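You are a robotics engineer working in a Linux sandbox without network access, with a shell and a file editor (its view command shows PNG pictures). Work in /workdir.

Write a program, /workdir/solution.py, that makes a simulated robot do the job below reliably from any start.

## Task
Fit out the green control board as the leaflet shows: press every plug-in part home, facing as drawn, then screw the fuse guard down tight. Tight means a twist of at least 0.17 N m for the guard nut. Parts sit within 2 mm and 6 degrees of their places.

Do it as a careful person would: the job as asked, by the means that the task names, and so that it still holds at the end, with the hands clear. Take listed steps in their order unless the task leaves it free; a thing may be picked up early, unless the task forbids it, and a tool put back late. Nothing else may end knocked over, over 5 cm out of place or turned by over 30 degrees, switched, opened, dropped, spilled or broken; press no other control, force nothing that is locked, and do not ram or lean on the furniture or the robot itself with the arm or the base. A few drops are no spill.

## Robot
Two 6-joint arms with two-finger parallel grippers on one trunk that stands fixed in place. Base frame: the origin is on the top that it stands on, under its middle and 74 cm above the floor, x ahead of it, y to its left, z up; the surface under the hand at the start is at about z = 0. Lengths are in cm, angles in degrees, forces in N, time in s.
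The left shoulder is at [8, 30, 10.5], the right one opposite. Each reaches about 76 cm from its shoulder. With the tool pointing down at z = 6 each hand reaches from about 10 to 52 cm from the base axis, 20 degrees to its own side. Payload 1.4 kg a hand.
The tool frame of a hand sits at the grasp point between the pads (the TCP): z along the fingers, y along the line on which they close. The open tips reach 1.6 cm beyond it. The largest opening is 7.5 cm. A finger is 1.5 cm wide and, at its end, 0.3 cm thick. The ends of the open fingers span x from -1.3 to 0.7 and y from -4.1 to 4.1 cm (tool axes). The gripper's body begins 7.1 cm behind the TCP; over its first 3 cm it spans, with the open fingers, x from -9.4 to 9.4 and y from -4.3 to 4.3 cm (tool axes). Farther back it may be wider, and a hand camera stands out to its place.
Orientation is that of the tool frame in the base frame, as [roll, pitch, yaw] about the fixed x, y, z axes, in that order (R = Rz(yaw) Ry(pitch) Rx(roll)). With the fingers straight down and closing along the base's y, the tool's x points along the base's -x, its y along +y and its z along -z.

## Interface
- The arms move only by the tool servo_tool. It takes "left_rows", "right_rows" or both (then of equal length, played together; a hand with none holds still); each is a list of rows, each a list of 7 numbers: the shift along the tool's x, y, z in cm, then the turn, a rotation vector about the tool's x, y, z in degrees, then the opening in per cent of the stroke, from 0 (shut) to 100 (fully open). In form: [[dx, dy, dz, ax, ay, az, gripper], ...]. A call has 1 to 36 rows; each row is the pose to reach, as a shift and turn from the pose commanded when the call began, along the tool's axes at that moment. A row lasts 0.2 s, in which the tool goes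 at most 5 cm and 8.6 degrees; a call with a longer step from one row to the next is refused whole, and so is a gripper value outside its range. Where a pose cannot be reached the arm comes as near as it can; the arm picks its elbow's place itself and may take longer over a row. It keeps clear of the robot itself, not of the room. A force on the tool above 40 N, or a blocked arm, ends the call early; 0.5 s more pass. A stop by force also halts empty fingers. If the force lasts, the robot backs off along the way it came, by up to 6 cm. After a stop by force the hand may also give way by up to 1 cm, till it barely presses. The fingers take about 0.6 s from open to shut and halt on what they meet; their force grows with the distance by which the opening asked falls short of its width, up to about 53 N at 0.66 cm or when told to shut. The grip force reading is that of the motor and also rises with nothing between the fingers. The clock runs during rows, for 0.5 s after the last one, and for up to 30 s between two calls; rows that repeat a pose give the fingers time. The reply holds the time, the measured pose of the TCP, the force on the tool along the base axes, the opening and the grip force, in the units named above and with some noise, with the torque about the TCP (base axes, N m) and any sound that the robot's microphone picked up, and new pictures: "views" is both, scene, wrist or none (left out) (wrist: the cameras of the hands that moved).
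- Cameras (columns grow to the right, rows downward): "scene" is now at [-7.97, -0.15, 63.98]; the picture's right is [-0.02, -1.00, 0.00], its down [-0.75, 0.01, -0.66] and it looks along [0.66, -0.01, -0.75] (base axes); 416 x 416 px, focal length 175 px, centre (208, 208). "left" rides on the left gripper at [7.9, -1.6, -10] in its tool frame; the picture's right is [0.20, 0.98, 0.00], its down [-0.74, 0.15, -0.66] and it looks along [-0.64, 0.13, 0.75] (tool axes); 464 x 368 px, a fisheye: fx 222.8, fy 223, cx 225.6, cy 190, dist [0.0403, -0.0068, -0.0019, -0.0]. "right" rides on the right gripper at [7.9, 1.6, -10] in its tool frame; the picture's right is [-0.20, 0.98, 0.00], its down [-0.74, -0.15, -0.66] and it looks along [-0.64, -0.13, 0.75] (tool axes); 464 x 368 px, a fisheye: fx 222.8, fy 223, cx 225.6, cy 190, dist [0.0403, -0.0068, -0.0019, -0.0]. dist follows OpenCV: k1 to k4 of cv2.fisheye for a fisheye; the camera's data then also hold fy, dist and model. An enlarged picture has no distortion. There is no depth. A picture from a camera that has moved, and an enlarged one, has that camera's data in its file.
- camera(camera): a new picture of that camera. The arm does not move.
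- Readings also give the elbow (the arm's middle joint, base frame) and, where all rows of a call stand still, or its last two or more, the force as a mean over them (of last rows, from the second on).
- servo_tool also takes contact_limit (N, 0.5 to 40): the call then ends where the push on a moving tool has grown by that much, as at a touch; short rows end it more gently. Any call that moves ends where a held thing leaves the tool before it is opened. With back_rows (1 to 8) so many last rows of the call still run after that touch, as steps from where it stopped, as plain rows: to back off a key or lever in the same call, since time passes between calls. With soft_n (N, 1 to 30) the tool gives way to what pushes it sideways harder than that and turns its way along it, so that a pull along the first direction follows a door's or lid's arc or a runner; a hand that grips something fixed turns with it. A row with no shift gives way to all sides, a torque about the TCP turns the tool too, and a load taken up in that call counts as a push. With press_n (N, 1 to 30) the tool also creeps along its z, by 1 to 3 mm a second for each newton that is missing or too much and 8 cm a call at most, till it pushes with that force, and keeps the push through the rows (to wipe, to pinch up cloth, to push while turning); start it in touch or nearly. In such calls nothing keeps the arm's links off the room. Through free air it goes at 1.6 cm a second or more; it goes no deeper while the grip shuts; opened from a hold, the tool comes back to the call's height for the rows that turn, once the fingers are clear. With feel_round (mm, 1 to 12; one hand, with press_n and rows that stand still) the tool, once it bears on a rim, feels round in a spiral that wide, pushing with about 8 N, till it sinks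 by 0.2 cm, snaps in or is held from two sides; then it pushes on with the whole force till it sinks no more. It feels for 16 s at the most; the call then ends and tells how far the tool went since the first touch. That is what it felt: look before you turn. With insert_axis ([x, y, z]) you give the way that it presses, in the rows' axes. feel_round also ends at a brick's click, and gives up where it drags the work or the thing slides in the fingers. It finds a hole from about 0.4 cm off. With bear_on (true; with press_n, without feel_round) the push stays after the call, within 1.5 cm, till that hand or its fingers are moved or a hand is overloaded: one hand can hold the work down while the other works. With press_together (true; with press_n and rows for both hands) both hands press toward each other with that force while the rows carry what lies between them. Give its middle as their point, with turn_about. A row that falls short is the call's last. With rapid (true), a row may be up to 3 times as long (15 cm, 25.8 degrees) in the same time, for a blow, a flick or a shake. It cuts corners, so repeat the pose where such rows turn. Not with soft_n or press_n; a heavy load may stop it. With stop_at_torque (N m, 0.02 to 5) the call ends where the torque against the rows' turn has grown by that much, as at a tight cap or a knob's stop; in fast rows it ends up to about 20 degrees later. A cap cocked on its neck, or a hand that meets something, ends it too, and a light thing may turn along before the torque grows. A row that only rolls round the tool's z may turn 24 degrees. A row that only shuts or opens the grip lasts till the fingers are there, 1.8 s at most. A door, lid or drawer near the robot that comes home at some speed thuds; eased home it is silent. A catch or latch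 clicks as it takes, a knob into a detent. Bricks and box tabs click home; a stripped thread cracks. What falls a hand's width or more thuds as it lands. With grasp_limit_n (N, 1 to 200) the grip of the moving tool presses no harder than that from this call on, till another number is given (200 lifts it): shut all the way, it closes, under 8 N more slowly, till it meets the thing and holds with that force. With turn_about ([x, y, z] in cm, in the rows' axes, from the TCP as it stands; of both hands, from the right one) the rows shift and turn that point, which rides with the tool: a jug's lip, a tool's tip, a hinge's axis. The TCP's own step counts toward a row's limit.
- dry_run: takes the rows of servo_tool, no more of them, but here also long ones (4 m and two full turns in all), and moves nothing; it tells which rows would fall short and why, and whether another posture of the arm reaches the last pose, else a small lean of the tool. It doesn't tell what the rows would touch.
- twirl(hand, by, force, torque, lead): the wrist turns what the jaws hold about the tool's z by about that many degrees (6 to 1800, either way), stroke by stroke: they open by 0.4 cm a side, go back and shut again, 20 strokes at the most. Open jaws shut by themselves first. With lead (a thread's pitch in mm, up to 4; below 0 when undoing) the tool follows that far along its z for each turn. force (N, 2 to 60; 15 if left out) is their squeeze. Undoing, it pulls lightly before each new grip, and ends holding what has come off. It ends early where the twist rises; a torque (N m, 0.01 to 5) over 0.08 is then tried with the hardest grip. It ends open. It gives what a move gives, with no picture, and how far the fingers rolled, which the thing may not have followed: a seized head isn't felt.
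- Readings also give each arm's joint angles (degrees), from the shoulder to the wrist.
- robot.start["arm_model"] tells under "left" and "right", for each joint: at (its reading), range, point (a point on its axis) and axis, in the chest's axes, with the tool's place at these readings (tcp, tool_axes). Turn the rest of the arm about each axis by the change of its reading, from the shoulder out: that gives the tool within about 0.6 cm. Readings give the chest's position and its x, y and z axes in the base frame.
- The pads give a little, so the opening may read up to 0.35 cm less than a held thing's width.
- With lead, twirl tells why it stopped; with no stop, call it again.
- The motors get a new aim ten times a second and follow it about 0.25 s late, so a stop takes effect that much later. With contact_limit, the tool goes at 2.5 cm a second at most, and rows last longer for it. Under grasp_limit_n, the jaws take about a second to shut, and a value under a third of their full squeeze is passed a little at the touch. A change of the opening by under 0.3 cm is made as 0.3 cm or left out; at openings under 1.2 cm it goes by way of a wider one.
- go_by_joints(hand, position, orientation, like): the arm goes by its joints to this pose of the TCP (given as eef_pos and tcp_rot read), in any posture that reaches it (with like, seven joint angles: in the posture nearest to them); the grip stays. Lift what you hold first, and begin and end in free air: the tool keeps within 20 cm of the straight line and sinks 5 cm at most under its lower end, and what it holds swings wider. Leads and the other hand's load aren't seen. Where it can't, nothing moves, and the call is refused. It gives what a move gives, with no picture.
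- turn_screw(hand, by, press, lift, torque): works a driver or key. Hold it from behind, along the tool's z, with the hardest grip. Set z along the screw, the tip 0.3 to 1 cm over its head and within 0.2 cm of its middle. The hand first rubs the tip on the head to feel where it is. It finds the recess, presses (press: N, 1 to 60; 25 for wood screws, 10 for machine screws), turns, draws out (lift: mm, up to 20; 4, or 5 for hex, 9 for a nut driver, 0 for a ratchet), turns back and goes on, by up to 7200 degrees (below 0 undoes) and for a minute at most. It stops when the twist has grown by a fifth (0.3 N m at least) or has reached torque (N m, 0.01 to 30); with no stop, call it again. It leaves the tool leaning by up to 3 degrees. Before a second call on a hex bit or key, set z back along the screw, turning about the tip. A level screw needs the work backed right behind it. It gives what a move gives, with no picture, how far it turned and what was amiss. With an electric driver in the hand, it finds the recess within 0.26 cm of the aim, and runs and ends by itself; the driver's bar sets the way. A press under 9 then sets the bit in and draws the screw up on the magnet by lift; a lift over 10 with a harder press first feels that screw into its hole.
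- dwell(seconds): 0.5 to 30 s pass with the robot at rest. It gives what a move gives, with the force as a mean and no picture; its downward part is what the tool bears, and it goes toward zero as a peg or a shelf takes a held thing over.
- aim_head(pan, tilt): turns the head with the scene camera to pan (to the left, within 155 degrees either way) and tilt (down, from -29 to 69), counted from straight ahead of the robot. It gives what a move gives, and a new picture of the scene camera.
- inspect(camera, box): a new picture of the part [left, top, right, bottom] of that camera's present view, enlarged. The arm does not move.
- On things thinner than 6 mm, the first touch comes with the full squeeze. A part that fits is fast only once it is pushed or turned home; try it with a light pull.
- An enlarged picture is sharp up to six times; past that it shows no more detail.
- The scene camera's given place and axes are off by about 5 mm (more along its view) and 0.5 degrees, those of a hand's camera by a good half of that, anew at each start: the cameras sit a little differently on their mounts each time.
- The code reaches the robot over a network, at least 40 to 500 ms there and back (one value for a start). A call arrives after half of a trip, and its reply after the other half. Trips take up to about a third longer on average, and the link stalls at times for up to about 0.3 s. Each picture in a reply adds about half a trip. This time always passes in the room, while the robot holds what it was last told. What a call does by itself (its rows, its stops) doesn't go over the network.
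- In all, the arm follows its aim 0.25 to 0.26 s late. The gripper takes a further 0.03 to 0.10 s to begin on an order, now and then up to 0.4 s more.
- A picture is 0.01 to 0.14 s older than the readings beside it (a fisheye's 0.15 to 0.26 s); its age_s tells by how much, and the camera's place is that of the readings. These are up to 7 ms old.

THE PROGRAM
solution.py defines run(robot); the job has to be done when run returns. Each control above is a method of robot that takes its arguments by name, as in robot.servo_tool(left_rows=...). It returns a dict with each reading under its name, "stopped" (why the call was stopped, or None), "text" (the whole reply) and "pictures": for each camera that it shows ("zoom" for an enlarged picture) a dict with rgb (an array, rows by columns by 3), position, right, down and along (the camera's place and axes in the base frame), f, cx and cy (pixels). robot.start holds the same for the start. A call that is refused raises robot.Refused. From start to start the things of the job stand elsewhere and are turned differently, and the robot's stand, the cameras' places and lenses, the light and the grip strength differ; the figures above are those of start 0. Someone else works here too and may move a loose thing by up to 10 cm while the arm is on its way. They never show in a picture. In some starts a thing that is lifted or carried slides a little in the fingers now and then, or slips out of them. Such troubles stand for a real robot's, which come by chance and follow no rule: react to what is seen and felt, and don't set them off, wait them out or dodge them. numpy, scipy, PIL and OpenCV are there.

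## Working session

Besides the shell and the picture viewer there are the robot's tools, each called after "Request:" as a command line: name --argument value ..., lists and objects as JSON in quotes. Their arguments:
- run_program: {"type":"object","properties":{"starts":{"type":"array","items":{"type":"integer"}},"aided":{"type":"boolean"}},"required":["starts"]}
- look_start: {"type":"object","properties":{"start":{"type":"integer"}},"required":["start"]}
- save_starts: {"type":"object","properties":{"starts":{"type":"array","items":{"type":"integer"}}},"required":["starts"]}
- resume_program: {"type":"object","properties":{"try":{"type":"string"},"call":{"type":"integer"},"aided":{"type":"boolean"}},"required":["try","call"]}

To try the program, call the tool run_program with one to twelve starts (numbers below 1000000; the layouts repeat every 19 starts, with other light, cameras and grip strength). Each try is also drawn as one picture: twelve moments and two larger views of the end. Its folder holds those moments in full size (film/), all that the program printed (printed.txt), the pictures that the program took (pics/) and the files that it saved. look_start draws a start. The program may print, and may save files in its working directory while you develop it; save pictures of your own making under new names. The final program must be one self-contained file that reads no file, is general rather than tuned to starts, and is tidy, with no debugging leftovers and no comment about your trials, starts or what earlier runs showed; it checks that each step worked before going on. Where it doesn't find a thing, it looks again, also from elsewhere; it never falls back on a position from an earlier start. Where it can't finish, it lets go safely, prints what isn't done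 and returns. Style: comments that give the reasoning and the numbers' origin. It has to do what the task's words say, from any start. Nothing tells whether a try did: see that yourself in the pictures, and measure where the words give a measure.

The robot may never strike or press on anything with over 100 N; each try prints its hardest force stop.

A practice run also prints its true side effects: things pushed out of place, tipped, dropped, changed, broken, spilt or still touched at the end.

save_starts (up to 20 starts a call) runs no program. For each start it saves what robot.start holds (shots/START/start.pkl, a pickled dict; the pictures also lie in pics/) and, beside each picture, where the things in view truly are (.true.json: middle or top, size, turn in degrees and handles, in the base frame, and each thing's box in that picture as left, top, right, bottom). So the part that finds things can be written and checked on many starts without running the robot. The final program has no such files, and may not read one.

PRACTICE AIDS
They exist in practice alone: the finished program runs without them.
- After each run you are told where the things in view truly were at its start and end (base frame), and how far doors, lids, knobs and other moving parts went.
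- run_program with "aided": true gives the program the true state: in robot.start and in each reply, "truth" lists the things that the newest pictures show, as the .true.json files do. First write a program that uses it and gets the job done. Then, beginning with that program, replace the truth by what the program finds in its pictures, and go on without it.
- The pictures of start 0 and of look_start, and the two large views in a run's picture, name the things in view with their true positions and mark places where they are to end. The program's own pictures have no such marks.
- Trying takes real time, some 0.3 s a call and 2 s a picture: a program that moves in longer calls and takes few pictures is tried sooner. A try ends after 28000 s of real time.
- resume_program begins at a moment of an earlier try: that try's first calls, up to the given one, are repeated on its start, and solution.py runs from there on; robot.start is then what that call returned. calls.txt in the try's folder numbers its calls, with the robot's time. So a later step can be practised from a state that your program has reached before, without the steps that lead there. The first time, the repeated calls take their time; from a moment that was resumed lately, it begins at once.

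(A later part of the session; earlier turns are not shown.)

```bash
cd /workdir && wc -l src/*.py solution.py dev/*.py && ls runs | tail -20
```

```text
   189 src/a_geometry.py
    63 src/b_colours.py
   100 src/c_models.py
   337 src/d_vision.py
    67 src/e_arms.py
   263 src/f_table.py
    93 src/g_room.py
   229 src/h_motion.py
   223 src/i_plan.py
    47 src/j_calibration.py
   275 src/k_cell.py
   200 src/l_job.py
  2149 solution.py
    39 dev/adjust.py
   101 dev/base.py
    10 dev/build.py
    25 dev/c1.py
    33 dev/eng.py
     6 dev/f1.py
    22 dev/f2.py
    27 dev/f3.py
    12 dev/f4.py
     4 dev/g1.py
    52 dev/hooks.py
    15 dev/k1.py
    64 dev/models0.py
    46 dev/rig0.py
    28 dev/s1.py
     8 dev/s2.py
    10 dev/s3.py
    12 dev/s4.py
    34 dev/show.py
    13 dev/showlog.py
    11 dev/sv.py
    14 dev/t1.py
    37 dev/t10.py
    15 dev/t2.py
    16 dev/t3.py
    27 dev/t4.py
    11 dev/t5.py
    21 dev/t6.py
    24 dev/t7.py
    32 dev/t8.py
    31 dev/t9.py
    11 dev/tr.py
     7 dev/v1.py
    26 dev/v2.py
     6 dev/v3.py
    11 dev/v4.py
  5096 total
010_start76
011_start0
011_start1
011_start10
011_start11
011_start2
011_start3
011_start4
011_start5
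011_start6
011_start7
011_start8
011_start9
012_start12
012_start13
012_start14
012_start15
012_start16
012_start17
012_start18
```

```bash
cd /workdir && cat src/a_geometry.py src/b_colours.py src/c_models.py
```

```text
import warnings
from dataclasses import dataclass, replace
from functools import cached_property, lru_cache

import cv2
import numpy as np
from numpy.lib.stride_tricks import sliding_window_view
from scipy.linalg import block_diag
from scipy.optimize import least_squares
from scipy.spatial import ConvexHull
from scipy.spatial.transform import Rotation

cv2.setNumThreads(1)


# ----------------------------------------------------------------------------------------------
# Poses: 4 x 4 matrices, lengths in cm, angles in degrees
# ----------------------------------------------------------------------------------------------

X, Y, Z = np.eye(3)


def pose(rotation=None, place=(0, 0, 0)):
    """A pose, or many of them, from rotation matrices and places."""
    rotation = np.eye(3) if rotation is None else rotation
    out = np.zeros(np.broadcast_shapes(rotation.shape[:-2], np.shape(place)[:-1]) + (4, 4))
    out[..., :3, :3], out[..., :3, 3], out[..., 3, 3] = rotation, place, 1
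    return out


def shift(x=0.0, y=0.0, z=0.0):
    return pose(None, (x, y, z))


def spin(vector):
    """The rotation matrix of a rotation vector in degrees."""
    return cv2.Rodrigues(np.radians(np.asarray(vector, float)))[0]


def turn(vector):
    return pose(spin(vector))


def spin_of(matrix):
    """The rotation vector, in degrees, of a rotation matrix or a pose."""
    return Rotation.from_matrix(matrix[..., :3, :3]).as_rotvec(degrees=True)


def inverse(frame):
    return np.linalg.inv(frame)


def carry(frame, points):
    """Points from a frame into the outer one; with many frames, the points for each."""
    origin = frame[:3, 3] if frame.ndim == 2 else frame[..., None, :3, 3]
    return np.asarray(points, float) @ np.swapaxes(frame[..., :3, :3], -1, -2) + origin


def norm(vectors):
    return np.linalg.norm(vectors, axis=-1)


def unit(vectors):
    vectors = np.asarray(vectors, float)
    return vectors / (norm(vectors)[..., None] + 1e-12)


def angle(a, b):
    return float(np.degrees(np.arccos(np.clip(unit(a) @ unit(b), -1, 1))))


def gap(a, b):
    """Distance and angle between two poses."""
    return norm(a[..., :3, 3] - b[..., :3, 3]), norm(spin_of(inverse(a) @ b))


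def swing(a, b):
    """The shortest rotation that takes direction a to direction b."""
    axis = np.cross(a, b)
    if norm(axis) < 1e-9:
        axis = np.cross(a, X if abs(unit(a)[0]) < 0.9 else Y)
    return spin(unit(axis) * angle(a, b))


def between(a, b, shares):
    """Poses on the straight way from one to another."""
    turns = Rotation.from_rotvec(np.outer(shares, spin_of(inverse(a) @ b)), degrees=True).as_matrix()
    return pose(a[:3, :3] @ turns, a[:3, 3] + np.outer(shares, b[:3, 3] - a[:3, 3]))


def turned_about(frame, rotation, point):
    """The pose after a rotation, in the outer axes, about a point."""
    return pose(rotation, point - rotation @ point) @ frame


# ----------------------------------------------------------------------------------------------
# Shapes: every thing is a union of convex solids, which serves both for pictures and for contact
# ----------------------------------------------------------------------------------------------

class Solid:
    """The convex hull of some corners, made of one stuff; its edges may be rounded."""

    def __init__(self, corners, stuff, radius=0.0):
        self.corners, self.stuff, self.radius = np.array(corners, float), stuff, radius
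        equations = ConvexHull(self.corners).equations
        self.planes = equations[np.unique(equations.round(5) + 0.0, axis=0, return_index=True)[1]]
        on = np.abs(self.corners @ self.planes[:, :3].T + self.planes[:, 3]) < 1e-4
        faces = np.argwhere(np.triu(on.T.astype(int) @ on, 1) == 2)
        self.edges = np.array([[*np.flatnonzero(on[:, a] & on[:, b]), a, b] for a, b in faces])


def box(stuff, size, z, at=(0, 0), radius=0.0):
    """A box of this size in x and y, between two heights."""
    return Solid([(at[0] + i * size[0] / 2, at[1] + j * size[1] / 2, k)
                  for i in (-1, 1) for j in (-1, 1) for k in z], stuff, radius)


def rod(stuff, diameter, z, at=(0, 0), sides=16):
    """An upright cylinder, as a prism of the same mean width."""
    r = diameter * np.pi / (2 * sides * np.sin(np.pi / sides))
    return Solid([(at[0] + r * np.cos(a), at[1] + r * np.sin(a), k)
                  for a in np.arange(sides) * 2 * np.pi / sides for k in z], stuff)


class Shape:
    def __init__(self, solids, alike=()):
        """alike: the turns about its middle that leave it as it is."""
        self.solids = solids
        faces = np.cumsum([0] + [len(s.planes) for s in solids])
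        corners = np.cumsum([0] + [len(s.corners) for s in solids])
        self.first = faces[:-1]
        self.planes = np.vstack([s.planes for s in solids])
        self.corners = np.vstack([s.corners for s in solids])
        self.stuff = np.repeat([STUFF_INDEX[s.stuff] for s in solids], np.diff(faces))
        self.radius = np.repeat([s.radius for s in solids], np.diff(faces))
        self.edges = np.vstack([s.edges + [c, c, f, f] for s, c, f in zip(solids, corners, faces)])
        self.low, self.high = self.corners.min(0), self.corners.max(0)
        self.middle = (self.low + self.high) / 2
        self.reach = norm(self.corners - self.middle).max()
        self.alike = np.array([turned_about(np.eye(4), r, self.middle) for r in (np.eye(3), *alike)])

    def cast(self, origin, rays):
        """Distance along each ray to the first face that it meets, and that face (-1: none)."""
        distance, face = np.full(len(rays), np.inf), np.full(len(rays), -1)
        rays = rays.astype(np.float32)
        to_middle = self.middle - origin
        near = np.flatnonzero(to_middle @ to_middle - (rays @ to_middle) ** 2 < self.reach ** 2)
        if not len(near):
            return distance, face
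        slope = self.planes[:, :3].astype(np.float32) @ rays[near].T
        slope[np.abs(slope) < 1e-7] = 1e-7
        cross = (-(self.planes[:, :3] @ origin + self.planes[:, 3])).astype(np.float32)[:, None] / slope
        enter, leave = np.where(slope < 0, cross, -np.inf), np.where(slope > 0, cross, np.inf)
        for first, solid in zip(self.first, self.solids):
            rows = slice(first, first + len(solid.planes))
            t = enter[rows].max(0)
            hit = np.flatnonzero((t > 0) & (t <= leave[rows].min(0)) & (t < distance[near]))
            if len(hit):
                distance[near[hit]] = t[hit]
                face[near[hit]] = first + enter[rows][:, hit].argmax(0)
        return distance, face

    def differ(self, a, b):
        """The angle between two poses, as far as it shows."""
        traces = (a[:3, :3] * (b @ self.alike)[:, :3, :3]).sum((1, 2))
        return np.degrees(np.arccos(np.clip((traces.max() - 1) / 2, -1, 1)))

    def clearance(self, points):
        """How far each point lies outside (below 0: inside). Near corners it errs on the safe side."""
        heights = self.planes[:, :3].astype(np.float32) @ points.T.astype(np.float32)
        heights += self.planes[:, 3:].astype(np.float32)
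        return np.min([heights[f:f + len(s.planes)].max(0) for f, s in zip(self.first, self.solids)], 0)

    def skin(self, spacing):
        """Points along the edges and over the faces, about this far apart."""
        points = []
        for solid in self.solids:
            for a, b in solid.corners[solid.edges[:, :2]]:
                points.append(np.linspace(a, b, int(norm(b - a) / spacing) + 2))
            for plane in solid.planes:
                rim = solid.corners[np.abs(solid.corners @ plane[:3] + plane[3]) < 1e-4]
                axes = swing(Z, plane[:3])[:, :2]
                flat = (rim - rim[0]) @ axes
                grid = np.meshgrid(*[np.arange(a + spacing, b, spacing) for a, b in zip(flat.min(0), flat.max(0))])
                grid = rim[0] + np.stack(grid, -1).reshape(-1, 2) @ axes.T
                points.append(grid[(grid @ solid.planes[:, :3].T + solid.planes[:, 3]).max(1) < 1e-4])
        points = np.vstack(points)
        points = points[self.clearance(points) > -0.02]
        return points[np.unique(np.round(points / (0.6 * spacing)), axis=0, return_index=True)[1]]


# ----------------------------------------------------------------------------------------------
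# Colours
# ----------------------------------------------------------------------------------------------

# The ranges hold the pixels of each stuff in sun and shade, as measured in pictures of the parts.
STUFFS = {
    # hue, its spread, saturation from, to, brightness from, to
    "mat": (0, None, 0.0, 0.16, 0.48, 1.40),
    "even mat": (0, None, 0.0, 0.16, 0.48, 1.00),  # where the fall of the light has been taken out
    "bench": (41, 4, 0.30, 0.60, 0.90, 2.00),
    "black": (0, None, 0.0, 0.30, 0.05, 0.48),
    "finger": (0, None, 0.0, 0.32, 0.10, 0.70),
    "white": (0, None, 0.0, 0.26, 0.62, 2.10),
    "steel": (0, None, 0.0, 0.26, 0.35, 2.20),
    "hole": (0, None, 0.0, 0.85, 0.05, 1.30),
    "print": (0, None, 0.0, 0.60, 0.05, 2.00),
    "pcb": (142, 6, 0.32, 0.87, 0.24, 1.15),
    "green": (130, 5, 0.57, 0.80, 0.35, 1.55),
    "yellow": (50.5, 4.5, 0.72, 0.96, 0.50, 2.00),
    "orange": (27, 6, 0.78, 0.97, 0.50, 2.10),
    "blue": (214.5, 6, 0.66, 0.90, 0.33, 1.80),
    "red": (3, 3.5, 0.62, 0.92, 0.42, 1.90),
    "purple": (275, 9, 0.45, 0.82, 0.12, 1.25),
    "brass": (38, 5, 0.55, 0.92, 0.12, 1.60),
    "pins": (38, 6, 0.50, 0.92, 0.15, 1.60),
    "wood": (30, 4, 0.35, 0.58, 0.35, 1.50),
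    "amber": (29, 4, 0.58, 0.78, 0.70, 1.70),
    "cream": (38, 8, 0.15, 0.42, 0.60, 1.80),
    "pink": (355, 12, 0.12, 0.40, 0.60, 1.90),
}
STUFF_INDEX = {name: i for i, name in enumerate(STUFFS)}
STUFF_TABLE = np.array([[1e4 if v is None else v for v in row] for row in STUFFS.values()], np.float32)
# A row of pins or a line of print lets what is behind it show, and has no sharp outline.
PATCHY = np.isin(list(STUFFS), ["pins", "print"])


def tint(rgb):
    """Hue, saturation and brightness of colours that are scaled so that the mat is (1, 1, 1)."""
    high, low = rgb.max(-1), rgb.min(-1)
    hue = cv2.cvtColor(rgb.reshape(-1, 1, 3), cv2.COLOR_RGB2HSV)[..., 0].reshape(high.shape)
    return hue, (high - low) / (high + 0.06), high + 0.02


def likeness(tints, stuff):
    """How well the colours go with one stuff, or an array of stuffs: 0 at best, else below."""
    hue, saturation, brightness = tints
    mean, spread, pale, rich, dark, bright = np.moveaxis(STUFF_TABLE[stuff], -1, 0)
    grain = 0.025 / brightness
    off = (hue - mean + 180) % 360 - 180
    miss = off ** 2 / (spread ** 2 + (50 * grain / (saturation + 0.02)) ** 2)
    miss += (saturation - np.clip(saturation, pale, rich)) ** 2 / (0.035 ** 2 + grain ** 2)
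    miss += (np.log(brightness / np.clip(brightness, dark, bright)) / 0.13) ** 2
    return -0.5 * miss


def evidence(rgb, stuffs, mat, behind):
    """From -1 to 1, for each stuff and colour: is it that, rather than the mat or the stuff behind?"""
    tints = tint(rgb)
    ground = np.exp(np.maximum(likeness(tints, mat), likeness(tints, np.where(behind < 0, mat, behind))))
    out = np.exp([likeness(tints, stuff) for stuff in stuffs]) * (2 - ground) - 1
    return np.array([np.where(PATCHY[stuff], np.maximum(o, -0.1), o) for stuff, o in zip(stuffs, out)])


# ----------------------------------------------------------------------------------------------
# The things of the job, as measured in close pictures. Each part's frame has the board's axes when
# it faces as the leaflet draws it (x to the right, y away, z up) and its origin on its underside.
# ----------------------------------------------------------------------------------------------

PINS = (-0.82, 0)
TURNS = [spin(a * Z) for a in range(15, 360, 15)]


def fuse(colour):
    blades = [box("steel", (0.08, 0.8), PINS, (0, y)) for y in (-0.82, 0.82)]
    return Shape([box(colour, (0.9, 2.9), (0, 2.11), radius=0.12), *blades], [spin(180 * Z)])


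def plug():
    def ring(a):
        return [(r * np.cos(a), y, 1.79 + r * np.sin(a))
                for r, y in [0.73, 0] + 0.23 * np.array([(np.cos(b), np.sin(b)) for b in np.arange(6) * np.pi / 3])]
    loop = [Solid(ring(a) + ring(a + np.pi / 4), "red") for a in np.arange(4) * np.pi / 4]
    return Shape([box("red", (2.6, 1.4), (0, 1.77), radius=0.14), *loop,
                  box("steel", (0.08, 0.64), PINS, (-0.6, 0)), box("steel", (0.64, 0.08), PINS, (0.6, 0))])


def guard():
    arc = [0.5 * np.array([np.cos(a), np.sin(a)]) + (9.5, 1.6) for a in np.arange(4) * np.pi / 6]
    plate = Solid([(i * x, j * y, z) for x, y in arc for i in (-1, 1) for j in (-1, 1) for z in (0, 0.4)], "amber")
    return Shape([plate, *[rod("hole", 0.76, (-0.01, 0.41), (x, 0), 12) for x, _ in STUDS]], [spin(180 * Z)])


STUDS = [(-8.72, 5.0), (8.72, 5.0)]
PCB_TOP, SOCKET_TOP, STUD_TOP = 1.44, 2.4, 6.0
PARTS = {
    **{f"{colour} fuse": fuse(colour) for colour in ("yellow", "green", "orange", "blue")},
    "driver": Shape([box("black", (1.82, 2.11), (0, 0.38)), box("purple", (2.0, 2.6), (0.38, 0.55)),
                     box("purple", (1.6, 1.7), (0.55, 1.83), (0, 0.25)),
                     box("white", (1.47, 0.48), (0.55, 0.71), (0, -0.98), 0.05),
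                     *[box("pins", (0.08, 1.9), PINS, (x, 0)) for x in (-0.76, 0.76)]]),
    "relay": Shape([box("black", (2.8, 2.8), (0, 2.5), radius=0.12), box("white", (2.46, 0.5), (2.5, 2.51), (0, -1)),
                    box("print", (2.0, 1.4), (2.5, 2.51), (0, 0.25)), box("brass", (0.64, 0.08), PINS, (0, 0.82)),
                    *[box("brass", (0.08, 0.64), PINS, at) for at in ((0, -0.85), (-0.85, 0), (0.85, 0))]]),
    "arming plug": plug(),
    "radio": Shape([box("white", (3.4, 2.2), (0, 1.5), radius=0.14), rod("black", 0.43, (1.5, 2.94), (1.24, 0.68), 12),
                    box("pins", (2.0, 0.08), PINS, (0, 0.5)), box("pins", (0.55, 0.08), PINS, (-0.8, -0.6))]),
    "processor": Shape([box("black", (4.35, 1.85), (0, 0.69)), box("blue", (5.57, 2.2), (0.69, 0.86)),
                        box("steel", (2.0, 1.6), (0.86, 1.19), (1.2, 0), 0.04),
                        box("black", (0.8, 0.8), (0.86, 0.96), (-0.7, 0)),
                        box("steel", (1.25, 1.08), (0.86, 1.42), (-2.26, 0), 0.1),
                        *[box("pins", (4.0, 0.08), PINS, (0, y)) for y in (-0.76, 0.76)]]),
    "standoff": Shape([rod("white", 1.3, (0, 3.4)), rod("hole", 0.64, (-0.01, 3.41), sides=12)],
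                      TURNS + [r @ spin(180 * X) for r in (np.eye(3), *TURNS)]),
    "guard": guard(),
    "nut": Shape([rod("brass", 2.3, (0.5, 1.5), sides=20), rod("brass", 1.3, (0, 0.5)),
                  rod("hole", 0.66, (-0.01, 1.51), sides=12)], TURNS),
}

# The sockets in the order of the leaflet's steps: part, place on the board, size.
SOCKETS = [("yellow fuse", (-5.4, 5), (1.4, 3.3)), ("green fuse", (-1.8, 5), (1.4, 3.3)),
           ("orange fuse", (1.8, 5), (1.4, 3.3)), ("blue fuse", (5.4, 5), (1.4, 3.3)),
           *[("driver", (x, -0.2), (2.2, 2.6)) for x in (-8.8, -4.6, -0.4)],
           *[("relay", (x, -0.2), (3.0, 3.0)) for x in (4.0, 8.8)],
           ("arming plug", (7.6, -5.4), (2.8, 1.6)), ("radio", (0.8, -5.4), (3.4, 2.2)),
           ("processor", (-6.6, -5.4), (4.8, 2.2))]
# Then the standoffs stand on the board, the guard on them and the nuts on the guard.
STEPS = ([(name, shift(*at, SOCKET_TOP)) for name, at, _ in SOCKETS]
         + [("standoff", shift(*at, PCB_TOP)) for at in STUDS] + [("guard", shift(0, STUDS[0][1], PCB_TOP + 3.4))]
         + [("nut", shift(*at, PCB_TOP + 3.8)) for at in STUDS])

FIXTURES = {
    "board": Shape([box("steel", (26, 17.2), (0, 0.6), radius=0.1), box("pcb", (22, 16.4), (PCB_TOP - 0.16, PCB_TOP)),
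                    *[box("black", size, (PCB_TOP, SOCKET_TOP), at) for _, at, size in SOCKETS],
                    *[box(name.split()[0], (2.62, 2.82), (PCB_TOP, PCB_TOP + 0.01), at) for name, at, _ in SOCKETS[:4]],
                    # A stud's shank mirrors the board; only its thread shows an outline.
                    *[rod("print", 0.6, (PCB_TOP, 5), at, 8) for at in STUDS],
                    *[rod("steel", 0.6, (5, STUD_TOP), at, 12) for at in STUDS],
                    *[rod("print", 0.54, (PCB_TOP, 2.14), at, 6)
                      for at in ((-2.2, -4), (-2.2, -6.6), (4.4, -4.6), (4.4, -6.2))]]),
    "rack": Shape([box("wood", (19.6, 22.4), (0, 1.1)),
                   *[box("pink", np.add(size, 0.45), (1.1, 2.1), at) for (_, _, size), at in zip(SOCKETS, [
                       (-6.7, 8.55), (-2.23, 8.55), (2.23, 8.55), (6.7, 8.55), (-6.08, 2.85), (0, 2.85), (6.08, 2.85),
                       (-6.28, -2.85), (0, -2.85), (6.28, -2.85), (4.55, -8.55), (-4.55, -8.55)])]]),
    "tray": Shape([box("wood", (21, 15), (0, 1.1)), *[box("cream", (1, 6), (1.1, 2.1), (x, 3.7)) for x in (-5.6, 5.6)],
                   *[rod("cream", 0.55, (1.1, 2.3), (x, -3.9), 8) for x in (-7.3, -2.3)]]),
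}

# A finger's sections, from pictures by the other hand: z, its back edge in x, and its inner and
# outer face beyond half the opening. Its front edge is straight.
FIN = np.array([(1.58, -0.53, 0.03, 0.30), (0.9, -1.17, 0.03, 0.44), (-0.2, -2.16, 0.05, 0.60),
                (-2.2, -3.97, 0.18, 1.15), (-3.7, -5.37, 0.27, 1.83), (-5.2, -9.3, 0.34, 2.38), (-6.4, -9.6, 0.4, 2.46)])
FIN_FRONT, TIP, STROKE = 0.53, 1.58, 7.5


@lru_cache(None)
def fingers(opening):
    solids = []
    for side in (-1, 1):
        rings = [[(x, side * (opening / 2 + y), z) for x in (FIN_FRONT, back) for y in faces] for z, back, *faces in FIN]
        solids += [Solid(a + b, "finger") for a, b in zip(rings, rings[1:])]
    return Shape(solids)
```

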